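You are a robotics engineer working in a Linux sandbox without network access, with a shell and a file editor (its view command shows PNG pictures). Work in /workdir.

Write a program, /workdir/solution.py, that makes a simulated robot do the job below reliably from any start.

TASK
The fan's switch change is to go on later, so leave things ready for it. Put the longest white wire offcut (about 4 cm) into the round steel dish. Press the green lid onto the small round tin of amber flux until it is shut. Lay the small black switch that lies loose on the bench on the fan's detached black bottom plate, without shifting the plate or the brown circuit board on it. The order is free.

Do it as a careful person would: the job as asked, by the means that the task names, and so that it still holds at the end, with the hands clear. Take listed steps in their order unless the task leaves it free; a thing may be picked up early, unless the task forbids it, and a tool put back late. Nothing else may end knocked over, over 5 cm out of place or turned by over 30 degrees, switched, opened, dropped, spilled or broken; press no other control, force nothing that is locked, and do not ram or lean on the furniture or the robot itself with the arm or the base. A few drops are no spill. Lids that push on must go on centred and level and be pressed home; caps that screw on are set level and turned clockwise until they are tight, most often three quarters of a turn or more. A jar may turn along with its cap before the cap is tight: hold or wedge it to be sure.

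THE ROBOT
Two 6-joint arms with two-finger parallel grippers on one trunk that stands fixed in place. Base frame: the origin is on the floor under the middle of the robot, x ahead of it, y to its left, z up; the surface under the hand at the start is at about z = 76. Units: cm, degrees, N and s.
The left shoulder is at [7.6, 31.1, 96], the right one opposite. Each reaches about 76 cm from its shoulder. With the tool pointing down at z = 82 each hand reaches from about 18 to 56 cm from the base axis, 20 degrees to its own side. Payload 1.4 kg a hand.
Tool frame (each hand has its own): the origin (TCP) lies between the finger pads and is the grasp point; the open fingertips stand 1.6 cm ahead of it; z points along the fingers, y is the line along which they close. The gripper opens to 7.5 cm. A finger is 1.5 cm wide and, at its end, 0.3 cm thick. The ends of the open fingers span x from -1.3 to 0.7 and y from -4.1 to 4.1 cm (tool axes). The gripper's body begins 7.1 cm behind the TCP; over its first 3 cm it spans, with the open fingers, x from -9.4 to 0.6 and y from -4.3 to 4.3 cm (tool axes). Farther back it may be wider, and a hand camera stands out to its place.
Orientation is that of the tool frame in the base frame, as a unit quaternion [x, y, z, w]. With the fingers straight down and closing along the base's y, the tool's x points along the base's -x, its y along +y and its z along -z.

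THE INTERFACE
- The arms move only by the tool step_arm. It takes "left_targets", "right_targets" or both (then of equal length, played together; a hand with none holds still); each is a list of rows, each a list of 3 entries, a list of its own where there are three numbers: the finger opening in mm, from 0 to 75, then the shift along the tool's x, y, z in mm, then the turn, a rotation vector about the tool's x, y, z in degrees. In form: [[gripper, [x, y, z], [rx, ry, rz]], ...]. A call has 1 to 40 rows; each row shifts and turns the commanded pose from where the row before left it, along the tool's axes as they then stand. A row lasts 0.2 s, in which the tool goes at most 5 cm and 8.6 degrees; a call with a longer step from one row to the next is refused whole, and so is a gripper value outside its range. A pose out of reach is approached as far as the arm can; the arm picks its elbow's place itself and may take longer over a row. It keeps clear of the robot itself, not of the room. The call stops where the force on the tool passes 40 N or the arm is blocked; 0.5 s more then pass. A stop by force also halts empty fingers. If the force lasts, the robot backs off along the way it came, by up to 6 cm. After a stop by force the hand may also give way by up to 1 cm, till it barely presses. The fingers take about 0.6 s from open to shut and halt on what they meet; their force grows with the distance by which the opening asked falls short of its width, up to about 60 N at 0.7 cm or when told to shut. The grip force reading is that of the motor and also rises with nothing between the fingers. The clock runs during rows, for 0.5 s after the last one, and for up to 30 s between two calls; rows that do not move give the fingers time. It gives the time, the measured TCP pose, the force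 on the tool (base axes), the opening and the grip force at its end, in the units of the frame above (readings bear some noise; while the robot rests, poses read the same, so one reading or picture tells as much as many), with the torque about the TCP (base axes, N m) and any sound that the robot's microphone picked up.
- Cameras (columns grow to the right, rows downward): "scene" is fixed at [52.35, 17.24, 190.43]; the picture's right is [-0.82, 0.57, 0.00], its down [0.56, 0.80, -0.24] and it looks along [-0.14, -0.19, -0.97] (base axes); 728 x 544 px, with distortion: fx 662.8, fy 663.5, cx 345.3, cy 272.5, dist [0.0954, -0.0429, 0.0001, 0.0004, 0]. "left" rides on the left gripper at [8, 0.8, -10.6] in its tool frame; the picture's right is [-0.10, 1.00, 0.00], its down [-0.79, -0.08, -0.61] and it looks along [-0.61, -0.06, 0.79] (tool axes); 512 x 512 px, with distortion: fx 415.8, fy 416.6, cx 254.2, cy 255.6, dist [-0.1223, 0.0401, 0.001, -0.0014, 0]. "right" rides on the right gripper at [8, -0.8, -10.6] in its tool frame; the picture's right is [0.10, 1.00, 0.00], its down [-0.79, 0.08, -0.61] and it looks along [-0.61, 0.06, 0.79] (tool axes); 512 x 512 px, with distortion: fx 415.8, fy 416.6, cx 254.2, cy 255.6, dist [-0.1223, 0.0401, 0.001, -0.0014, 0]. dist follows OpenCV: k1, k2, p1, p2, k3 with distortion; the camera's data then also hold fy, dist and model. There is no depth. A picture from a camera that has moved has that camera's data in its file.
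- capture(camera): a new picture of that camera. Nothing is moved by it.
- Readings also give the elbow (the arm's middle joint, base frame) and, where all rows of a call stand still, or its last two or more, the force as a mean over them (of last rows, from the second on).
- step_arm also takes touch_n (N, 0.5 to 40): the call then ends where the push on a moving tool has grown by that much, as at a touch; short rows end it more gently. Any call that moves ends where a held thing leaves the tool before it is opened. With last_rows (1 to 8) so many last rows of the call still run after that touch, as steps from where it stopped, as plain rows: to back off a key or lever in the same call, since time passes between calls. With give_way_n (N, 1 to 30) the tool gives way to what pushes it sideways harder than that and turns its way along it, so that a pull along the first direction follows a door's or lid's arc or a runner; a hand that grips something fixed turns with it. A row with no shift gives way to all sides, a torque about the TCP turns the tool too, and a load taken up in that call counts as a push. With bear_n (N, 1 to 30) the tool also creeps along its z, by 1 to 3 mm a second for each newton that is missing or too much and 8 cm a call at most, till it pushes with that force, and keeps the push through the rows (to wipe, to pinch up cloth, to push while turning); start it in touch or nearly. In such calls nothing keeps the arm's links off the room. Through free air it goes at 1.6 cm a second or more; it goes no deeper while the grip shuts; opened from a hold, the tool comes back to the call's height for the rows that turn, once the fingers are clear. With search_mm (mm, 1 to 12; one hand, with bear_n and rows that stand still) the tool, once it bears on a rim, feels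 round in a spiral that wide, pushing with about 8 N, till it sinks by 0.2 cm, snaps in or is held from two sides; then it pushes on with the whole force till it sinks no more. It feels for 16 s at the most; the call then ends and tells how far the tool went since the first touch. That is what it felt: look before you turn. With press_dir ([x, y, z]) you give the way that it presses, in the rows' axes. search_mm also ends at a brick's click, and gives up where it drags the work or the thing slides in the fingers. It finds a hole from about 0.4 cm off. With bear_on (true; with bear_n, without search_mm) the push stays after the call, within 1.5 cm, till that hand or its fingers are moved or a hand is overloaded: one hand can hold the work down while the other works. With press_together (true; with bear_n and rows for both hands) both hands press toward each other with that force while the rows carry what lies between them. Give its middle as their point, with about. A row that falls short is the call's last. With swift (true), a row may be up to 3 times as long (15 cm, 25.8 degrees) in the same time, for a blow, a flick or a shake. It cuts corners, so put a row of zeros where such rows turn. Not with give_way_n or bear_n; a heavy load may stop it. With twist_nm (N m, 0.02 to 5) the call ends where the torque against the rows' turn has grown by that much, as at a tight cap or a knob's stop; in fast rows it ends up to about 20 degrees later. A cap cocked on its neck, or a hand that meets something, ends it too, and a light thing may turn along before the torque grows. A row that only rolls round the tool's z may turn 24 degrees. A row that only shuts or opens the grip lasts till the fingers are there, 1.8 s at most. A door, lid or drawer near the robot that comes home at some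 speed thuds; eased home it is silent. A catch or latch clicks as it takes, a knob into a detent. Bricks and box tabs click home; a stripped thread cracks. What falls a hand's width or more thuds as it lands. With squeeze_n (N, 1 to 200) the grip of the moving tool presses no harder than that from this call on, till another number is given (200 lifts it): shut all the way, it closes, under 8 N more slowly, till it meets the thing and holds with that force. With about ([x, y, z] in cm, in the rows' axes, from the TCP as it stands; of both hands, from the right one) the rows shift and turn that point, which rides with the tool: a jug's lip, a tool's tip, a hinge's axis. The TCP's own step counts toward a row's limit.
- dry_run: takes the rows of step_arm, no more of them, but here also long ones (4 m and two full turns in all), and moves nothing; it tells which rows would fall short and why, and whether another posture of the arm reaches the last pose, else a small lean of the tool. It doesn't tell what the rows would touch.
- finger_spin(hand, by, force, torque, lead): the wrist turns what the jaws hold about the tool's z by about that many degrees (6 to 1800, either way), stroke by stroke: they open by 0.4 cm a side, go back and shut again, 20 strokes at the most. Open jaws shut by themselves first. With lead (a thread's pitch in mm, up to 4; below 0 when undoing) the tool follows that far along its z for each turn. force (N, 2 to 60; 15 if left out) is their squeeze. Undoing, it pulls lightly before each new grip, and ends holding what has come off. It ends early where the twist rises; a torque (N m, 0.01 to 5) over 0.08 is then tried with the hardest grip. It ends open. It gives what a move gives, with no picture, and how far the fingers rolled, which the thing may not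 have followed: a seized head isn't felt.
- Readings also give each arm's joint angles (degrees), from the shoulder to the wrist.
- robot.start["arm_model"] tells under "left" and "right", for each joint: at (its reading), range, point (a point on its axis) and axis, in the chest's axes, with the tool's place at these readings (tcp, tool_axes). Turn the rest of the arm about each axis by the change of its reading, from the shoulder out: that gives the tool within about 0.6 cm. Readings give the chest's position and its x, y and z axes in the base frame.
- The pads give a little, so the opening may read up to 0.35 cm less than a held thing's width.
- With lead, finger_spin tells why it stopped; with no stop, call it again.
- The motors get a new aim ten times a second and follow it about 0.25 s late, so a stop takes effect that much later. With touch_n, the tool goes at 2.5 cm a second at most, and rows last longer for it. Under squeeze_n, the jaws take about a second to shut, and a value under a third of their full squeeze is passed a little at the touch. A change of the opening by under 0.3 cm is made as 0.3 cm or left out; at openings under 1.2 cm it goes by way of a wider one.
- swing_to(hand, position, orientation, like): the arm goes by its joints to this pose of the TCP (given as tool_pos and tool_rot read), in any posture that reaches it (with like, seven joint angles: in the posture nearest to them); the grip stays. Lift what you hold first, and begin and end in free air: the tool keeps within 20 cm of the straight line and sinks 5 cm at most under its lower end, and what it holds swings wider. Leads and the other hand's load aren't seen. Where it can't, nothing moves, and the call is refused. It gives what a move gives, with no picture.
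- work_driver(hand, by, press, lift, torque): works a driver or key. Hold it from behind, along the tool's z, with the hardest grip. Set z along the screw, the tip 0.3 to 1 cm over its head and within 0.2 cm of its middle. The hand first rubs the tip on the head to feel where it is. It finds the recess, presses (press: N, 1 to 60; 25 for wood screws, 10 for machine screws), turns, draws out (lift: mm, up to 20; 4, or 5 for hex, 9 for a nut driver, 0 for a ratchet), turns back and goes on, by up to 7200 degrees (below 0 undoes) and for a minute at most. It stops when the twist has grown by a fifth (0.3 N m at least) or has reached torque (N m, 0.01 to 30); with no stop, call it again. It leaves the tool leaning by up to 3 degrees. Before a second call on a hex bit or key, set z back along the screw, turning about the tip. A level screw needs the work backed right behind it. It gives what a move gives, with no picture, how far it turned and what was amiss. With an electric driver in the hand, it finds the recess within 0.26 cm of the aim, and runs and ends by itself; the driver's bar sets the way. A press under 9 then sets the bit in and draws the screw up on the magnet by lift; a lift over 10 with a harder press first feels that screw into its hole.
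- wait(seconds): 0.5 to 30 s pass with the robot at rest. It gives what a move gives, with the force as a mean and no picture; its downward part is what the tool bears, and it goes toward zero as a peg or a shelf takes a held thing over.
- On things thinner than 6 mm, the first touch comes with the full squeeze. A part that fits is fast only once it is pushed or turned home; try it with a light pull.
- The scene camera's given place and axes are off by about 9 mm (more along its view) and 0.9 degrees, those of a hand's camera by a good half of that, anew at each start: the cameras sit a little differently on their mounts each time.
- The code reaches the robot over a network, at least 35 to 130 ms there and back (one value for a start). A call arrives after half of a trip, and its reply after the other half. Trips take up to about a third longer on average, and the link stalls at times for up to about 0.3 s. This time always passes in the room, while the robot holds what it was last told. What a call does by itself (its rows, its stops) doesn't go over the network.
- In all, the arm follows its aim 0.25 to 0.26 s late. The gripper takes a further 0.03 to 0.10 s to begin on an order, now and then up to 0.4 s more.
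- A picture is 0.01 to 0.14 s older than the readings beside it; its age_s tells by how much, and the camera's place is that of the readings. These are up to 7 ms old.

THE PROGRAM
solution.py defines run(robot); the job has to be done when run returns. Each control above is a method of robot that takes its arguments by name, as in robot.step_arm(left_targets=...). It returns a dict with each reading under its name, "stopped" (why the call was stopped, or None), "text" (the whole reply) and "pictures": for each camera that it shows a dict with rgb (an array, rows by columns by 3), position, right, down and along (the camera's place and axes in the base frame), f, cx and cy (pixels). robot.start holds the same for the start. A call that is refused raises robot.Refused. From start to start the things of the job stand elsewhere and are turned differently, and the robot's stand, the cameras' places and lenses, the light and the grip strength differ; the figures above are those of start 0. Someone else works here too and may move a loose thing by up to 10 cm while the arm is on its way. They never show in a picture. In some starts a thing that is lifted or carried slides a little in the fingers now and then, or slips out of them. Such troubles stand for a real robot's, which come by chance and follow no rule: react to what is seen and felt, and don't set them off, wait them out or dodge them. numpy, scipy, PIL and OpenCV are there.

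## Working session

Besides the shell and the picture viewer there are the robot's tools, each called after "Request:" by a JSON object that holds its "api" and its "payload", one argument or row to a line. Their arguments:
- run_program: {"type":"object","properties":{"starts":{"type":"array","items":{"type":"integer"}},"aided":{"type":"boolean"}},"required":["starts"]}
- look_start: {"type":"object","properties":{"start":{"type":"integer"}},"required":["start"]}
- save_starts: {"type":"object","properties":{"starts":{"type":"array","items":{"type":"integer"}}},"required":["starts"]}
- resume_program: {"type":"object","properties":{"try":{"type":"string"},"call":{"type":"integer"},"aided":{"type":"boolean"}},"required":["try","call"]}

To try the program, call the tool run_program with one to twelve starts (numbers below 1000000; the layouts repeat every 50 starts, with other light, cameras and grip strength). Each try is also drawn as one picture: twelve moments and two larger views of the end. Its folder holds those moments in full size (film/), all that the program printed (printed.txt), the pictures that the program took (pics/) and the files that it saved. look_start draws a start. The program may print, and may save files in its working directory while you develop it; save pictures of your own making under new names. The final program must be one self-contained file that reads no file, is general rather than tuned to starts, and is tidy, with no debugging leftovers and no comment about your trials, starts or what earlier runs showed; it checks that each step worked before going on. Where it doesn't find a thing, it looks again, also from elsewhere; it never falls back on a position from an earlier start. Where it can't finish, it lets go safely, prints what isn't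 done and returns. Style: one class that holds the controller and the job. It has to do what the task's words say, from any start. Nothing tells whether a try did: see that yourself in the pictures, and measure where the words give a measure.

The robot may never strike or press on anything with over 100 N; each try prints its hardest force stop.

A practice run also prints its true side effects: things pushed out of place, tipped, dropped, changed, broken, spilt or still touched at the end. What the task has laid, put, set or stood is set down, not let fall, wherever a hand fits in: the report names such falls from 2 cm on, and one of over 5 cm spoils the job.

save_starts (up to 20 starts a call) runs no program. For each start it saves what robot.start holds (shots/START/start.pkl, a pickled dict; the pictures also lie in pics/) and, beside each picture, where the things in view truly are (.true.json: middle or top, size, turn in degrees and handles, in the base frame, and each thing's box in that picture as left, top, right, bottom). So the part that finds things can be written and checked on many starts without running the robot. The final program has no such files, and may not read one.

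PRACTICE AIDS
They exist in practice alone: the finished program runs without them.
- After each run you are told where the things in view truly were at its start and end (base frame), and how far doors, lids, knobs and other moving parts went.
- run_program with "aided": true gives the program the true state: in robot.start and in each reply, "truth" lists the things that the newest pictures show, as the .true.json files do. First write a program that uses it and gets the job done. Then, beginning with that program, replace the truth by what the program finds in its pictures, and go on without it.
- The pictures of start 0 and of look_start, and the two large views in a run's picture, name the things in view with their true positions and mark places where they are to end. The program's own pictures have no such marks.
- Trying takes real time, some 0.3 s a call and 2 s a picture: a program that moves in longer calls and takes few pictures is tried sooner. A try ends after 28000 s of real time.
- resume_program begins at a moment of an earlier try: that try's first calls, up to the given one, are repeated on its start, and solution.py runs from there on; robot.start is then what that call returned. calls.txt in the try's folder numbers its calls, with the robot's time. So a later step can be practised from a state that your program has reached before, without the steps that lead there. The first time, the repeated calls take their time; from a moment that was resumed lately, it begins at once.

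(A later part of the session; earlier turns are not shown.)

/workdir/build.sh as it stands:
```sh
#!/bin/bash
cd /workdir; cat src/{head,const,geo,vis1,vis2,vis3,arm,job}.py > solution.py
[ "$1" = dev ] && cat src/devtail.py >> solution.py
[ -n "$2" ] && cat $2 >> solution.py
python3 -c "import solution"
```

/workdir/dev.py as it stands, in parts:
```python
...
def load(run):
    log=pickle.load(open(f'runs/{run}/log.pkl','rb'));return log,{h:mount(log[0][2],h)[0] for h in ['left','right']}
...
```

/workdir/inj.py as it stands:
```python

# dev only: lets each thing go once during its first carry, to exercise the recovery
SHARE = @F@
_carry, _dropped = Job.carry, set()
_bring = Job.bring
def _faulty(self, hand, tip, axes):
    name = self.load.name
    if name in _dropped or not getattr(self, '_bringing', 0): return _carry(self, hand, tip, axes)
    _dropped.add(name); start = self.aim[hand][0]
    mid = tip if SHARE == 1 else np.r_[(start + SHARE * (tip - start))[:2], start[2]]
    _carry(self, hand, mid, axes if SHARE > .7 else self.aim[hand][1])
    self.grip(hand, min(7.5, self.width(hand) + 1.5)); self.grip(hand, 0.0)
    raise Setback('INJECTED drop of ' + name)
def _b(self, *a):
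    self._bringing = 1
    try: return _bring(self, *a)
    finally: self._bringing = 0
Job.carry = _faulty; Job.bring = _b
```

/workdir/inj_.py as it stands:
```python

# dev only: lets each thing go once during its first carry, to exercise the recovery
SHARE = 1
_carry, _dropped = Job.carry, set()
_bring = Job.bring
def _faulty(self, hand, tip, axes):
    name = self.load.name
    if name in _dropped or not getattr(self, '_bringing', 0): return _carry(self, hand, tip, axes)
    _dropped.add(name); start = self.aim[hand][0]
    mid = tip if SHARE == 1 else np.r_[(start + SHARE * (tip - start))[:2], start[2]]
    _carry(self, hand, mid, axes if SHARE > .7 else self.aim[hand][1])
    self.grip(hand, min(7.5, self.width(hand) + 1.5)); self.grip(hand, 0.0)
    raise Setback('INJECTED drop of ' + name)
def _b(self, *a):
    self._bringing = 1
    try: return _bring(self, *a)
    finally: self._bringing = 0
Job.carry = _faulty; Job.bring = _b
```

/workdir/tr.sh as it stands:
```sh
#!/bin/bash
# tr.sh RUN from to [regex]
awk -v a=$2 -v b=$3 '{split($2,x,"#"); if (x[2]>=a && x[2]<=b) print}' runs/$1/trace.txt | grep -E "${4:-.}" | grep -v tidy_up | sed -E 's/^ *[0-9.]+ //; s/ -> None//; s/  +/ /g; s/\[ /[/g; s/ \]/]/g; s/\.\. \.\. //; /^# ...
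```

Request:
{"api": "run_program", "payload": {
  "starts": [36,37,38,39,52,65,53,54]
}}

```text
start 36: the program ran to its end; ended at 207 s after 185 calls; force stops 0; side effects: none; picture: runs/018_start36/film.png
truly, at the start (base frame, cm): white wire offcut middle [41.5, 18.2, 76.2], turned -14.0 degrees; screw dish middle [60.0, 22.0, 78.1], turned -90.0 degrees; flux tin lid middle [33.2, -11.2, 76.4], turned -87.0 degrees; flux tin middle [45.2, 3.8, 76.9], turned 6.0 degrees; new power switch middle [34.0, -17.2, 76.7], turned -31.0 degrees; fan bottom plate middle [65.4, -11.4, 78.7], turned -68.0 degrees; new power switch button middle [35.4, -18.0, 76.4], slid to -0.0 (shut 0.0, open 0.3); torch charging plug middle [33.8, -35.1, 79.7], turned -90.0 degrees; torch slider middle [28.1, -35.5, 79.2], slid to 0.0 (shut 0.0, open 0.7); yellow torch middle [29.9, -35.5, 77.5], turned -90.0 degrees; soldering iron switch middle [29.9, -43.5, 80.0], turned to -12.0 degrees (shut -12.0, open 12.0); power strip switch middle [39.0, -43.5, 80.0], turned to 12.0 degrees (shut -12.0, open 12.0); red meter lead middle [55.3, 40.4, 76.3]; worn power switch button middle [63.1, -22.8, 80.7], slid to -0.0 (shut 0.0, open 0.3); worn power switch middle [63.9, -21.4, 80.5], turned -118.0 degrees; red battery connector middle [66.1, -12.2, 80.7], turned -68.0 degrees
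truly, at the end (base frame, cm): white wire offcut middle [58.9, 22.2, 77.6], turned -5.0 degrees; screw dish middle [60.0, 22.0, 78.1], turned -90.0 degrees; flux tin lid middle [45.2, 3.8, 77.6], turned -63.0 degrees; flux tin middle [45.2, 3.8, 76.9], turned 6.0 degrees; new power switch middle [60.6, -8.4, 80.7], turned 22.0 degrees; fan bottom plate middle [65.4, -11.4, 78.7], turned -68.0 degrees; soldering iron plug middle [30.3, -50.8, 81.0], turned -90.0 degrees; soldering iron switch middle [29.9, -43.5, 80.0], turned to -12.0 degrees (shut -12.0, open 12.0); power strip plug middle [39.3, -50.8, 81.0], turned -90.0 degrees; torch slider middle [28.1, -35.5, 79.2], slid to 0.0 (shut 0.0, open 0.7); power strip switch middle [39.0, -43.5, 80.0], turned to 12.0 degrees (shut -12.0, open 12.0); torch charging plug middle [33.8, -35.1, 79.7], turned -90.0 degrees; yellow torch middle [29.9, -35.5, 77.5], turned -90.0 degrees; power strip cord middle [49.5, -43.5, 79.0]; soldering iron cord middle [41.4, -54.6, 66.2]; red meter lead middle [55.3, 40.4, 76.3]
truly, parts that move: new power switch button slides from 0 (shut) to 3 (open) mm: -0 at the start, -0 to -0 on the way, -0 at the end; torch slider slides from 0 (shut) to 7 (open) mm: 0 at the start, 0 to 0 on the way, 0 at the end; soldering iron switch turns from -12 (shut) to 12 (open) degrees: -12 at the start, -12 to -12 on the way, -12 at the end; power strip switch turns from -12 (shut) to 12 (open) degrees: 12 at the start, 12 to 12 on the way, 12 at the end; worn power switch button slides from 0 (shut) to 3 (open) mm: -0 at the start, -0 to -0 on the way, -0 at the end; night lamp slider slides from 0 (shut) to 5 (open) mm: 0 at the start, 0 to 0 on the way, 0 at the end
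Done.
[] t 206.8 calls 186 real 182

start 37: the program ran to its end; ended at 187 s after 182 calls; force stops 0; side effects: none; picture: runs/018_start37/film.png
truly, at the start (base frame, cm): white wire offcut middle [37.9, 11.4, 76.2], turned -177.0 degrees; screw dish middle [55.0, 27.0, 78.1], turned -90.0 degrees; flux tin lid middle [27.0, -7.0, 76.4], turned -44.0 degrees; flux tin middle [29.6, 8.8, 76.9], turned -50.0 degrees; new power switch middle [36.4, -22.9, 76.7], turned -173.0 degrees; fan bottom plate middle [60.4, -6.4, 78.7], turned -68.0 degrees; new power switch button middle [34.8, -23.1, 76.4], slid to -0.0 (shut 0.0, open 0.3); torch charging plug middle [28.8, -30.1, 79.7], turned -90.0 degrees; torch slider middle [23.1, -30.5, 79.2], slid to 0.0 (shut 0.0, open 0.7); yellow torch middle [24.9, -30.5, 77.5], turned -90.0 degrees; worn power switch button middle [58.1, -17.8, 80.7], slid to -0.0 (shut 0.0, open 0.3); power strip switch middle [34.0, -38.5, 80.0], turned to 12.0 degrees (shut -12.0, open 12.0); worn power switch middle [58.9, -16.4, 80.5], turned -118.0 degrees; soldering iron switch middle [24.9, -38.5, 80.0], turned to -12.0 degrees (shut -12.0, open 12.0); fan speed slider middle [60.5, -16.9, 81.2], slid to 0.0 (shut 0.0, open 0.5); red battery connector middle [61.1, -7.2, 80.7], turned -68.0 degrees
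truly, at the end (base frame, cm): white wire offcut middle [54.0, 27.4, 77.6], turned 177.0 degrees; screw dish middle [55.0, 27.0, 78.1], turned -90.0 degrees; flux tin lid middle [29.7, 8.8, 77.6], turned -27.0 degrees; new power switch middle [56.1, -2.9, 80.7], turned -156.0 degrees; fan bottom plate middle [60.4, -6.4, 78.7], turned -68.0 degrees; soldering iron plug middle [25.3, -45.8, 81.0], turned -90.0 degrees; power strip plug middle [34.3, -45.8, 81.0], turned -90.0 degrees; soldering iron switch middle [24.9, -38.5, 80.0], turned to -12.0 degrees (shut -12.0, open 12.0); power strip switch middle [34.0, -38.5, 80.0], turned to 12.0 degrees (shut -12.0, open 12.0); torch charging plug middle [28.8, -30.1, 79.7], turned -90.0 degrees; torch slider middle [23.1, -30.5, 79.2], slid to 0.0 (shut 0.0, open 0.7); yellow torch middle [24.9, -30.5, 77.5], turned -90.0 degrees; power strip cord middle [44.5, -38.5, 79.0]; red meter lead middle [50.3, 45.4, 76.3]; soldering iron cord middle [36.4, -49.6, 66.2]; charger lead middle [51.5, -31.1, 77.8]
truly, parts that move: new power switch button slides from 0 (shut) to 3 (open) mm: -0 at the start, -0 to -0 on the way, -0 at the end; torch slider slides from 0 (shut) to 7 (open) mm: 0 at the start, 0 to 0 on the way, 0 at the end; worn power switch button slides from 0 (shut) to 3 (open) mm: -0 at the start, -0 to -0 on the way, -0 at the end; power strip switch turns from -12 (shut) to 12 (open) degrees: 12 at the start, 12 to 12 on the way, 12 at the end; soldering iron switch turns from -12 (shut) to 12 (open) degrees: -12 at the start, -12 to -12 on the way, -12 at the end; fan speed slider slides from 0 (shut) to 5 (open) mm: 0 at the start, 0 to 0 on the way, 0 at the end; night lamp slider slides from 0 (shut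) to 5 (open) mm: 0 at the start, 0 to 0 on the way, 0 at the end
Done.
["12:the wire isn't where it was"] t 187.4 calls 183 real 154

start 38: the program ran to its end; ended at 192 s after 174 calls; force stops 0; side effects: none; picture: runs/018_start38/film.png
truly, at the start (base frame, cm): white wire offcut middle [35.8, 8.4, 76.2], turned 39.0 degrees; screw dish middle [55.0, 22.0, 78.1], turned -90.0 degrees; flux tin lid middle [26.5, -15.6, 76.4], turned 35.0 degrees; flux tin middle [35.0, 15.7, 76.9], turned 175.0 degrees; new power switch middle [38.9, -11.9, 76.7], turned -31.0 degrees; fan bottom plate middle [60.4, -11.4, 78.7], turned -68.0 degrees; new power switch button middle [40.3, -12.7, 76.4], slid to -0.0 (shut 0.0, open 0.3); yellow torch middle [24.9, -35.5, 77.5], turned -90.0 degrees; red meter lead middle [50.3, 40.4, 76.3]; black meter lead middle [52.5, 58.3, 76.3]; worn power switch button middle [58.1, -22.8, 80.7], slid to -0.0 (shut 0.0, open 0.3); worn power switch middle [58.9, -21.4, 80.5], turned -118.0 degrees; red battery connector middle [61.1, -12.2, 80.7], turned -68.0 degrees; black battery wire middle [61.1, -8.9, 79.6]; red battery wire middle [62.3, -11.0, 81.5]; power strip switch middle [34.0, -43.5, 80.0], turned to 12.0 degrees (shut -12.0, open 12.0)
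truly, at the end (base frame, cm): white wire offcut middle [53.9, 21.7, 77.6], turned -8.0 degrees; screw dish middle [55.0, 22.0, 78.1], turned -90.0 degrees; flux tin lid middle [35.0, 15.7, 77.6], turned 67.0 degrees; flux tin middle [35.0, 15.7, 76.9], turned 175.0 degrees; new power switch middle [54.9, -8.7, 80.7], turned 24.0 degrees; fan bottom plate middle [60.4, -11.4, 78.7], turned -68.0 degrees; soldering iron plug middle [25.3, -50.8, 81.0], turned -90.0 degrees; soldering iron switch middle [24.9, -43.5, 80.0], turned to -12.0 degrees (shut -12.0, open 12.0); power strip plug middle [34.3, -50.8, 81.0], turned -90.0 degrees; power strip switch middle [34.0, -43.5, 80.0], turned to 12.0 degrees (shut -12.0, open 12.0); torch charging plug middle [28.8, -35.1, 79.7], turned -90.0 degrees; torch slider middle [23.1, -35.5, 79.2], slid to 0.0 (shut 0.0, open 0.7); yellow torch middle [24.9, -35.5, 77.5], turned -90.0 degrees; power strip cord middle [44.5, -43.5, 79.0]; red meter lead middle [50.3, 40.4, 76.3]; soldering iron cord middle [36.4, -54.6, 66.2]
truly, parts that move: new power switch button slides from 0 (shut) to 3 (open) mm: -0 at the start, -0 to -0 on the way, -0 at the end; worn power switch button slides from 0 (shut) to 3 (open) mm: -0 at the start, -0 to -0 on the way, -0 at the end; power strip switch turns from -12 (shut) to 12 (open) degrees: 12 at the start, 12 to 12 on the way, 12 at the end; voltmeter dial turns from 0 (shut) to 90 (open) degrees: 0 at the start, 0 to 0 on the way, 0 at the end; soldering iron switch turns from -12 (shut) to 12 (open) degrees: -12 at the start, -12 to -12 on the way, -12 at the end; torch slider slides from 0 (shut) to 7 (open) mm: 0 at the start, 0 to 0 on the way, 0 at the end; fan speed slider slides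 from 0 (shut) to 5 (open) mm: 0 at the start, 0 to 0 on the way, 0 at the end; night lamp slider slides from 0 (shut) to 5 (open) mm: 0 at the start, 0 to 0 on the way, 0 at the end
Done.
[] t 191.6 calls 175 real 169

start 39: the program ran to its end; ended at 174 s after 163 calls; force stops 0; side effects: none; picture: runs/018_start39/film.png
truly, at the start (base frame, cm): white wire offcut middle [37.3, 18.8, 76.2], turned -12.0 degrees; screw dish middle [55.0, 27.0, 78.1], turned -90.0 degrees; flux tin lid middle [35.2, 5.3, 76.4], turned -177.0 degrees; flux tin middle [26.9, 24.4, 76.9], turned 81.0 degrees; new power switch middle [44.2, 2.4, 76.7], turned 178.0 degrees; fan bottom plate middle [60.4, -6.4, 78.7], turned -68.0 degrees; new power switch button middle [42.6, 2.5, 76.4], slid to -0.0 (shut 0.0, open 0.3); torch charging plug middle [28.8, -30.1, 79.7], turned -90.0 degrees; torch slider middle [23.1, -30.5, 79.2], slid to 0.0 (shut 0.0, open 0.7); yellow torch middle [24.9, -30.5, 77.5], turned -90.0 degrees; red battery connector middle [61.1, -7.2, 80.7], turned -68.0 degrees; black battery wire middle [61.1, -3.8, 79.6]; red battery wire middle [62.3, -6.0, 81.5]; worn power switch button middle [58.1, -17.8, 80.7], slid to -0.0 (shut 0.0, open 0.3); worn power switch middle [58.9, -16.4, 80.5], turned -118.0 degrees; teal cross screwdriver middle [64.3, 21.2, 77.4], turned 38.0 degrees
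truly, at the end (base frame, cm): white wire offcut middle [54.4, 27.3, 77.6], turned -5.0 degrees; screw dish middle [55.0, 27.0, 78.1], turned -90.0 degrees; flux tin lid middle [26.9, 24.4, 77.6], turned -154.0 degrees; flux tin middle [26.9, 24.4, 76.9], turned 81.0 degrees; new power switch middle [57.2, -3.2, 80.7], turned -162.0 degrees; fan bottom plate middle [60.4, -6.4, 78.7], turned -68.0 degrees; soldering iron plug middle [25.3, -45.8, 81.0], turned -90.0 degrees; power strip plug middle [34.3, -45.8, 81.0], turned -90.0 degrees; soldering iron switch middle [24.9, -38.5, 80.0], turned to -12.0 degrees (shut -12.0, open 12.0); power strip switch middle [34.1, -38.5, 80.0], turned to 12.0 degrees (shut -12.0, open 12.0); torch charging plug middle [28.8, -30.1, 79.7], turned -90.0 degrees; torch slider middle [23.1, -30.5, 79.2], slid to 0.0 (shut 0.0, open 0.7); yellow torch middle [24.9, -30.5, 77.5], turned -90.0 degrees; power strip cord middle [44.5, -38.5, 79.0]; red meter lead middle [50.3, 45.4, 76.3]; soldering iron cord middle [36.4, -49.6, 66.2]
truly, parts that move: new power switch button slides from 0 (shut) to 3 (open) mm: -0 at the start, -0 to -0 on the way, -0 at the end; torch slider slides from 0 (shut) to 7 (open) mm: 0 at the start, 0 to 0 on the way, 0 at the end; worn power switch button slides from 0 (shut) to 3 (open) mm: -0 at the start, -0 to -0 on the way, -0 at the end; soldering iron switch turns from -12 (shut) to 12 (open) degrees: -12 at the start, -12 to -12 on the way, -12 at the end; power strip switch turns from -12 (shut) to 12 (open) degrees: 12 at the start, 12 to 12 on the way, 12 at the end; night lamp slider slides from 0 (shut) to 5 (open) mm: 0 at the start, 0 to 0 on the way, 0 at the end
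Done.
[] t 174.0 calls 164 real 147

start 52: the program ran to its end; ended at 203 s after 182 calls; force stops 0; side effects: none; picture: runs/018_start52/film.png
truly, at the start (base frame, cm): white wire offcut middle [35.2, 15.5, 76.2], turned 28.0 degrees; screw dish middle [55.0, 22.0, 78.1], turned -90.0 degrees; flux tin lid middle [27.9, -5.2, 76.4], turned -35.0 degrees; flux tin middle [29.1, 8.5, 76.9], turned -80.0 degrees; new power switch middle [31.0, -14.7, 76.7], turned -24.0 degrees; fan bottom plate middle [60.4, -11.4, 78.7], turned -68.0 degrees; new power switch button middle [32.5, -15.3, 76.4], slid to -0.0 (shut 0.0, open 0.3); torch charging plug middle [28.8, -35.1, 79.7], turned -90.0 degrees; torch slider middle [23.1, -35.5, 79.2], slid to 0.0 (shut 0.0, open 0.7); yellow torch middle [24.9, -35.5, 77.5], turned -90.0 degrees; teal cross screwdriver middle [64.3, 16.2, 77.4], turned 38.0 degrees; red battery connector middle [61.1, -12.2, 80.7], turned -68.0 degrees; worn power switch button middle [58.1, -22.8, 80.7], slid to -0.0 (shut 0.0, open 0.3); worn power switch middle [58.9, -21.4, 80.5], turned -118.0 degrees; black battery wire middle [61.1, -8.8, 79.6]; red meter lead middle [50.3, 40.4, 76.3]
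truly, at the end (base frame, cm): white wire offcut middle [54.0, 22.1, 77.6], turned -11.0 degrees; screw dish middle [55.0, 22.0, 78.1], turned -90.0 degrees; flux tin lid middle [29.1, 8.5, 77.6], turned -13.0 degrees; flux tin middle [29.1, 8.5, 76.9], turned -80.0 degrees; new power switch middle [55.2, -8.9, 80.7], turned 26.0 degrees; fan bottom plate middle [60.4, -11.4, 78.7], turned -68.0 degrees; soldering iron plug middle [25.3, -50.8, 81.0], turned -90.0 degrees; soldering iron switch middle [24.9, -43.5, 80.0], turned to -12.0 degrees (shut -12.0, open 12.0); power strip plug middle [34.3, -50.8, 81.0], turned -90.0 degrees; power strip switch middle [34.1, -43.5, 80.0], turned to 12.0 degrees (shut -12.0, open 12.0); torch charging plug middle [28.8, -35.1, 79.7], turned -90.0 degrees; torch slider middle [23.1, -35.5, 79.2], slid to 0.0 (shut 0.0, open 0.7); yellow torch middle [24.9, -35.5, 77.5], turned -90.0 degrees; power strip cord middle [44.5, -43.5, 79.0]; red meter lead middle [50.3, 40.4, 76.3]; soldering iron cord middle [36.4, -54.6, 66.2]
truly, parts that move: new power switch button slides from 0 (shut) to 3 (open) mm: -0 at the start, -0 to -0 on the way, -0 at the end; torch slider slides from 0 (shut) to 7 (open) mm: 0 at the start, 0 to 0 on the way, 0 at the end; worn power switch button slides from 0 (shut) to 3 (open) mm: -0 at the start, -0 to -0 on the way, -0 at the end; voltmeter dial turns from 0 (shut) to 90 (open) degrees: 0 at the start, 0 to 0 on the way, 0 at the end; soldering iron switch turns from -12 (shut) to 12 (open) degrees: -12 at the start, -12 to -12 on the way, -12 at the end; power strip switch turns from -12 (shut) to 12 (open) degrees: 12 at the start, 12 to 12 on the way, 12 at the end; night lamp slider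 slides from 0 (shut) to 5 (open) mm: 0 at the start, 0 to 0 on the way, 0 at the end
Done.
["102:the lid isn't where it was"] t 203.4 calls 183 real 175

start 65: the program ran to its end; ended at 263 s after 223 calls; force stops 0; side effects: none; picture: runs/018_start65/film.png
truly, at the start (base frame, cm): white wire offcut middle [47.1, -1.5, 76.2], turned 120.0 degrees; screw dish middle [60.0, 22.0, 78.1], turned -90.0 degrees; flux tin lid middle [32.7, -5.1, 76.4], turned -169.0 degrees; flux tin middle [46.8, 9.3, 76.9], turned 20.0 degrees; new power switch middle [33.7, -18.6, 76.7], turned -162.0 degrees; fan bottom plate middle [65.4, -11.4, 78.7], turned -68.0 degrees; new power switch button middle [32.2, -19.1, 76.4], slid to -0.0 (shut 0.0, open 0.3); torch slider middle [28.1, -35.5, 79.2], slid to 0.0 (shut 0.0, open 0.7); torch charging plug middle [33.8, -35.1, 79.7], turned -90.0 degrees; yellow torch middle [29.9, -35.5, 77.5], turned -90.0 degrees; soldering iron switch middle [29.9, -43.5, 80.0], turned to -12.0 degrees (shut -12.0, open 12.0); power strip switch middle [39.0, -43.5, 80.0], turned to 12.0 degrees (shut -12.0, open 12.0)
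truly, at the end (base frame, cm): white wire offcut middle [59.5, 22.3, 77.6], turned 170.0 degrees; screw dish middle [60.0, 22.0, 78.1], turned -90.0 degrees; flux tin lid middle [46.8, 9.3, 77.6], turned -149.0 degrees; new power switch middle [61.0, -8.1, 80.7], turned -154.0 degrees; fan bottom plate middle [65.4, -11.4, 78.7], turned -68.0 degrees; soldering iron plug middle [30.3, -50.8, 81.0], turned -90.0 degrees; soldering iron switch middle [29.9, -43.5, 80.0], turned to -12.0 degrees (shut -12.0, open 12.0); power strip plug middle [39.3, -50.8, 81.0], turned -90.0 degrees; torch slider middle [28.1, -35.5, 79.2], slid to 0.0 (shut 0.0, open 0.7); power strip switch middle [39.0, -43.5, 80.0], turned to 12.0 degrees (shut -12.0, open 12.0); torch charging plug middle [33.8, -35.1, 79.7], turned -90.0 degrees; yellow torch middle [29.9, -35.5, 77.5], turned -90.0 degrees; power strip cord middle [49.5, -43.5, 79.0]; soldering iron cord middle [41.4, -54.6, 66.2]; red meter lead middle [55.3, 40.4, 76.3]; charger lead middle [56.5, -36.1, 77.8]
truly, parts that move: new power switch button slides from 0 (shut) to 3 (open) mm: -0 at the start, -0 to -0 on the way, -0 at the end; torch slider slides from 0 (shut) to 7 (open) mm: 0 at the start, 0 to 0 on the way, 0 at the end; soldering iron switch turns from -12 (shut) to 12 (open) degrees: -12 at the start, -12 to -12 on the way, -12 at the end; power strip switch turns from -12 (shut) to 12 (open) degrees: 12 at the start, 12 to 12 on the way, 12 at the end; worn power switch button slides from 0 (shut) to 3 (open) mm: -0 at the start, -0 to -0 on the way, -0 at the end; night lamp slider slides from 0 (shut) to 5 (open) mm: 0 at the start, 0 to 0 on the way, 0 at the end
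Done.
['24:stopped in row 12 (left hand): the held thing', "30:the switch isn't where it was"] t 262.8 calls 224 real 223

start 53: the program ran to its end; ended at 183 s after 172 calls; force stops 0; side effects: none; picture: runs/018_start53/film.png
truly, at the start (base frame, cm): white wire offcut middle [43.1, 5.4, 76.2], turned 165.0 degrees; screw dish middle [55.0, 27.0, 78.1], turned -90.0 degrees; flux tin lid middle [26.4, -7.2, 76.4], turned -38.0 degrees; flux tin middle [32.0, 21.2, 76.9], turned -120.0 degrees; new power switch middle [37.1, -9.4, 76.7], turned 15.0 degrees; fan bottom plate middle [60.4, -6.4, 78.7], turned -68.0 degrees; new power switch button middle [38.7, -9.0, 76.4], slid to -0.0 (shut 0.0, open 0.3); teal cross screwdriver middle [64.3, 21.2, 77.4], turned 38.0 degrees; red meter lead middle [50.3, 45.4, 76.3]; worn power switch button middle [58.1, -17.8, 80.7], slid to -0.0 (shut 0.0, open 0.3); worn power switch middle [58.9, -16.4, 80.5], turned -118.0 degrees; red battery connector middle [61.1, -7.2, 80.7], turned -68.0 degrees; solder wire middle [64.8, 17.5, 76.7]; black battery wire middle [61.1, -3.9, 79.6]; red battery wire middle [62.3, -6.0, 81.5]; case screw middle [64.1, 11.1, 76.3], turned -15.0 degrees
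truly, at the end (base frame, cm): white wire offcut middle [54.3, 27.2, 77.6], turned 177.0 degrees; screw dish middle [55.0, 27.0, 78.1], turned -90.0 degrees; flux tin lid middle [32.0, 21.1, 77.6], turned 9.0 degrees; flux tin middle [32.0, 21.1, 76.9], turned -120.0 degrees; new power switch middle [55.5, -3.2, 80.7], turned 29.0 degrees; fan bottom plate middle [60.4, -6.4, 78.7], turned -68.0 degrees; soldering iron plug middle [25.3, -45.8, 81.0], turned -90.0 degrees; power strip plug middle [34.3, -45.8, 81.0], turned -90.0 degrees; soldering iron switch middle [24.9, -38.5, 80.0], turned to -12.0 degrees (shut -12.0, open 12.0); power strip switch middle [34.0, -38.5, 80.0], turned to 12.0 degrees (shut -12.0, open 12.0); torch charging plug middle [28.8, -30.1, 79.7], turned -90.0 degrees; yellow torch middle [24.9, -30.5, 77.5], turned -90.0 degrees; power strip cord middle [44.5, -38.5, 79.0]; red meter lead middle [50.3, 45.4, 76.3]; soldering iron cord middle [36.4, -49.6, 66.2]; charger lead middle [51.5, -31.1, 77.8]
truly, parts that move: new power switch button slides from 0 (shut) to 3 (open) mm: -0 at the start, -0 to -0 on the way, -0 at the end; worn power switch button slides from 0 (shut) to 3 (open) mm: -0 at the start, -0 to -0 on the way, -0 at the end; voltmeter dial turns from 0 (shut) to 90 (open) degrees: 0 at the start, 0 to 0 on the way, 0 at the end; night lamp slider slides from 0 (shut) to 5 (open) mm: 0 at the start, 0 to 0 on the way, 0 at the end; fan speed slider slides from 0 (shut) to 5 (open) mm: 0 at the start, 0 to 0 on the way, 0 at the end; power strip switch turns from -12 (shut) to 12 (open) degrees: 12 at the start, 12 to 12 on the way, 12 at the end; soldering iron switch turns from -12 (shut) to 12 (open) degrees: -12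 at the start, -12 to -12 on the way, -12 at the end
Done.
["50:the switch isn't where it was"] t 183.1 calls 173 real 160

start 54: the program ran to its end; ended at 223 s after 194 calls; force stops 0; side effects: none; picture: runs/018_start54/film.png
truly, at the start (base frame, cm): white wire offcut middle [36.5, 5.1, 76.2], turned 66.0 degrees; screw dish middle [55.0, 22.0, 78.1], turned -90.0 degrees; flux tin lid middle [37.3, -1.2, 76.4], turned -94.0 degrees; flux tin middle [37.5, 12.8, 76.9], turned 112.0 degrees; new power switch middle [30.4, -4.3, 76.7], turned -113.0 degrees; fan bottom plate middle [60.4, -11.4, 78.7], turned -68.0 degrees; new power switch button middle [29.8, -5.8, 76.4], slid to -0.0 (shut 0.0, open 0.3); torch charging plug middle [28.8, -35.1, 79.7], turned -90.0 degrees; torch slider middle [23.1, -35.5, 79.2], slid to 0.0 (shut 0.0, open 0.7); yellow torch middle [24.9, -35.5, 77.5], turned -90.0 degrees; teal cross screwdriver middle [64.3, 16.2, 77.4], turned 38.0 degrees; red battery connector middle [61.1, -12.2, 80.7], turned -68.0 degrees; red meter lead middle [50.3, 40.4, 76.3]; black battery wire middle [61.1, -8.9, 79.6]; worn power switch button middle [58.1, -22.8, 80.7], slid to -0.0 (shut 0.0, open 0.3); worn power switch middle [58.9, -21.4, 80.5], turned -118.0 degrees
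truly, at the end (base frame, cm): white wire offcut middle [54.0, 22.6, 77.6], turned 166.0 degrees; screw dish middle [55.0, 22.0, 78.1], turned -90.0 degrees; flux tin lid middle [37.5, 12.8, 77.6], turned -74.0 degrees; flux tin middle [37.5, 12.8, 76.9], turned 112.0 degrees; new power switch middle [56.4, -8.2, 80.7], turned -151.0 degrees; fan bottom plate middle [60.4, -11.4, 78.7], turned -68.0 degrees; soldering iron plug middle [25.3, -50.8, 81.0], turned -90.0 degrees; soldering iron switch middle [24.9, -43.5, 80.0], turned to -12.0 degrees (shut -12.0, open 12.0); power strip plug middle [34.3, -50.8, 81.0], turned -90.0 degrees; power strip switch middle [34.0, -43.5, 80.0], turned to 12.0 degrees (shut -12.0, open 12.0); torch charging plug middle [28.8, -35.1, 79.7], turned -90.0 degrees; torch slider middle [23.1, -35.5, 79.2], slid to 0.0 (shut 0.0, open 0.7); yellow torch middle [24.9, -35.5, 77.5], turned -90.0 degrees; power strip cord middle [44.5, -43.5, 79.0]; red meter lead middle [50.3, 40.4, 76.3]; charger lead middle [51.5, -36.1, 77.8]
truly, parts that move: new power switch button slides from 0 (shut) to 3 (open) mm: -0 at the start, -0 to -0 on the way, -0 at the end; torch slider slides from 0 (shut) to 7 (open) mm: 0 at the start, 0 to 0 on the way, 0 at the end; worn power switch button slides from 0 (shut) to 3 (open) mm: -0 at the start, -0 to -0 on the way, -0 at the end; voltmeter dial turns from 0 (shut) to 90 (open) degrees: 0 at the start, 0 to 0 on the way, 0 at the end; soldering iron switch turns from -12 (shut) to 12 (open) degrees: -12 at the start, -12 to -12 on the way, -12 at the end; power strip switch turns from -12 (shut) to 12 (open) degrees: 12 at the start, 12 to 12 on the way, 12 at the end; night lamp slider slides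 from 0 (shut) to 5 (open) mm: 0 at the start, 0 to 0 on the way, 0 at the end
Done.
["10:the wire isn't where it was"] t 223.0 calls 195 real 176
```

```bash
cd /workdir && ./tr.sh 018_start65 0 230 'survey|XX|pick|!!|release|confirm' 250; ./tr.sh 018_start52 95 115 'survey|XX' 250; ./tr.sh 018_start54 0 20 'survey|XX' 250
```

```text
#3 survey plate [66.2 -11.9 76.] y21 s0.93; dish [60.4 21.6 76.] y0 s0.75; lid [33.4 -6.2 76.] y0 s0.41; tin [47.2 8.8 76.] y0 s1.06; wire [47.69 -2.38 76.] y120 s0.59; switch [23.8 12.95 76.] y0 s0.13
#23 pick left wire .. tip [46.54 -2.06 78.4] lag -1.23 w 0.32 F -2.4
#24 !! ['stopped in row 12 (left hand): the held thing left the tool; the commanded pose is now the measured one']
#24 XX carry Setback('stopped in row 12 (left hand): the held thing left the tool; the commanded pose is now the measured one')
#27 survey plate [66.2 -11.9 76.] y21 s0.93; dish [60.4 21.6 76.] y0 s0.75; lid [33.2 -6.2 76.] y0 s0.41; tin [47.2 8.8 76.] y0 s1.06; switch [23.95 12.95 76.] y0 s0.13; wire [53.6 15.2 76.] y0 s0.00
#30 XX sight Setback("the switch isn't where it was")
#33 survey plate [66.2 -11.9 76.] y21 s0.94; dish [60.4 21.6 76.] y0 s0.75; lid [33.2 -6.2 76.] y0 s0.41; tin [47.2 8.8 76.] y0 s1.06; wire [53.6 15.2 76.] y0 s0.00; switch [33.7 -19.75 76.] y0 s0.12
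#57 pick left lid .. tip [31.88 -5.54 78.44] lag -0.92 w 5.77 F -3.4
#84 release left tip [46.46 9.17 79.97] lag -1.06 w 7.10 F -3.2
#109 !! ['heard: snap']
#114 survey plate [66.2 -11.9 76.] y21 s0.93; dish [60.4 21.6 76.] y0 s0.75; lid [47.2 8.4 76.] y0 s0.41; tin [33.6 -37.2 76.] y0 s0.49; switch [33.7 -19.75 76.] y0 s0.12; wire [53.6 15.2 76.] y0 s0.00
#136 pick left wire .. tip [52.64 15.1 78.3] lag -1.13 w 0.32 F -2.7
#154 release left tip [58.71 22.6 79.91] lag -1.11 w 1.71 F -1.9
#156 confirm left wire dish tip [58.64 22.59 81.6] lag -0.40 w 1.71 F -0.3
#159 survey plate [66.2 -11.9 76.] y21 s0.93; dish [60.4 21.6 76.] y0 s0.74; lid [47.2 8.4 76.] y0 s0.41; tin [33.6 -37.2 76.] y0 s0.49; switch [33.7 -19.75 76.] y0 s0.12
#202 pick right switch .. tip [32.7 -19.06 78.03] lag -0.56 w 1.33 F -3.6
#219 release right tip [60.33 -9.18 81.49] lag -1.43 w 2.73 F -2.3
#221 confirm right switch plate tip [58.45 -9.74 82.69] lag -0.81 w 2.73 F 0.0
#95 survey plate [58.7 -10.7 76.] y21 s0.92; dish [53.6 22.4 76.] y0 s0.75; lid [26.4 -4.6 76.] y0 s0.42; tin [27.8 9. 76.] y0 s0.98
#102 XX sight Setback("the lid isn't where it was")
#105 survey plate [58.7 -10.7 76.] y21 s0.93; dish [53.8 22.4 76.] y0 s0.74; lid [22.8 -11.4 76.] y0 s0.43; tin [27.8 9. 76.] y0 s0.98
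#3 survey plate [59.3 -11.3 76.] y21 s0.82; dish [54.4 22.2 76.] y0 s0.76; lid [36.2 -1.2 76.] y0 s0.44; tin [36.6 13. 76.] y0 s1.08; wire [35.24 5.26 76.] y66 s0.55; switch [29.05 -4.75 76.] y0 s0.10
#10 XX sight Setback("the wire isn't where it was")
#13 survey plate [59.3 -11.3 76.] y21 s0.82; dish [54.4 22.2 76.] y0 s0.76; lid [36.2 -1.2 76.] y0 s0.44; tin [36.6 13. 76.] y0 s1.08; wire [44.2 5. 76.] y0 s0.00; switch [28.75 -4.6 76.] y0 s0.10
```

View /workdir/runs/018_start65/film.png

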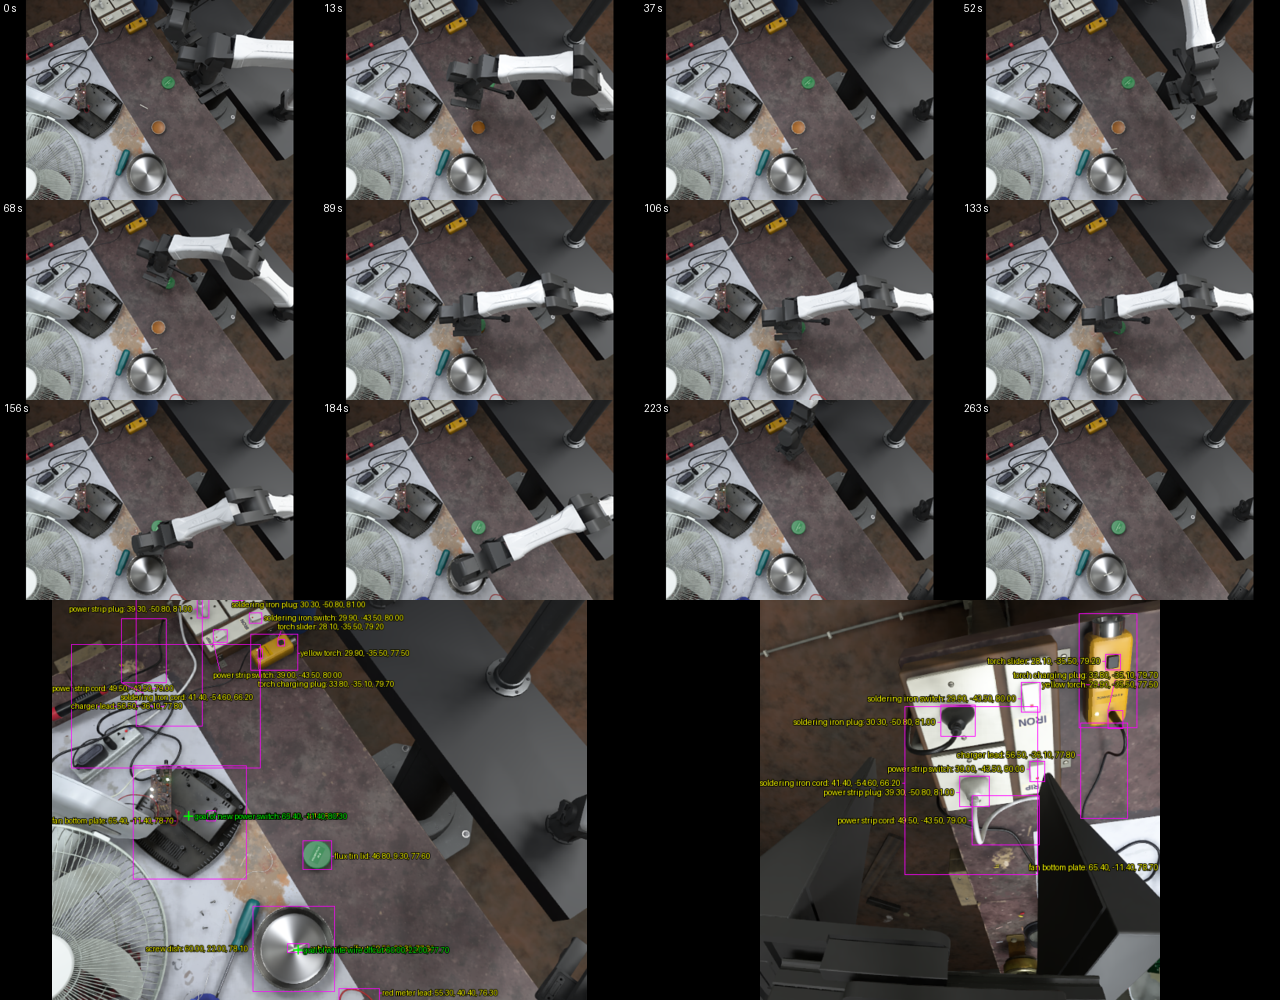

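```bash
cd /workdir; python3 - <<'E'
import json,glob
f=sorted(glob.glob('/workdir/shots/0/pics/*scene*.true.json')+glob.glob('/workdir/start0/pics/*scene*.true.json'))
print(f)
d=json.load(open(f[0]))
L=d if isinstance(d,list) else d.get('things',d)
for t in L:
    if any(k in t['name'] for k in ('plate','new power switch','goal','dish','board','battery')): print(t)
E
```

```text
['/workdir/shots/0/pics/000_scene.true.json']
{'name': 'screw dish', 'centre': [55.0, 22.0, 78.1], 'size': [15.0, 14.6, 4.2], 'yaw': -90.0, 'tilt': 0, 'foot_top_z': [76.0, 80.2], 'box': [291, 431, 388, 533]}
{'name': 'new power switch', 'centre': [43.8, -2.9, 76.7], 'size': [1.6, 1.4, 1.2], 'yaw': 127.0, 'tilt': 16, 'foot_top_z': [75.9, 77.5], 'box': [304, 310, 316, 320]}
{'name': 'fan bottom plate', 'centre': [60.4, -11.4, 78.7], 'size': [20.8, 20.6, 5.4], 'yaw': -68.0, 'tilt': 0, 'foot_top_z': [76.0, 81.4], 'box': [134, 266, 272, 404]}
{'name': 'new power switch button', 'centre': [42.8, -1.6, 76.4], 'handles': [[42.6, -1.3, 76.3]], 'moves': 'slides', 'axis': [0.58, -0.77, 0.27], 'now': -0.0, 'shut_open': [0.0, 0.3], 'box': [314, 315, 321, 320]}
```

View /workdir/start0/pics/000_scene.png

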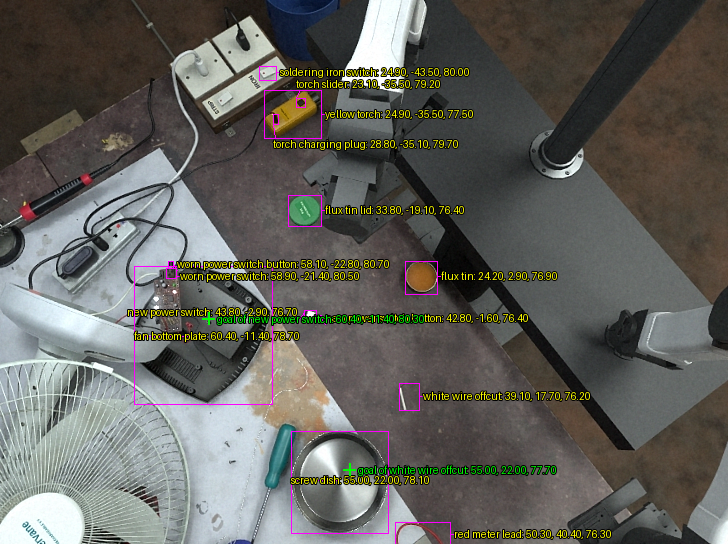

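```bash
cd /workdir && sed 's/@F@/0.65/' inj.py > inj_.py; ./build.sh dev inj_.py; echo ok
```

```text
ok
```

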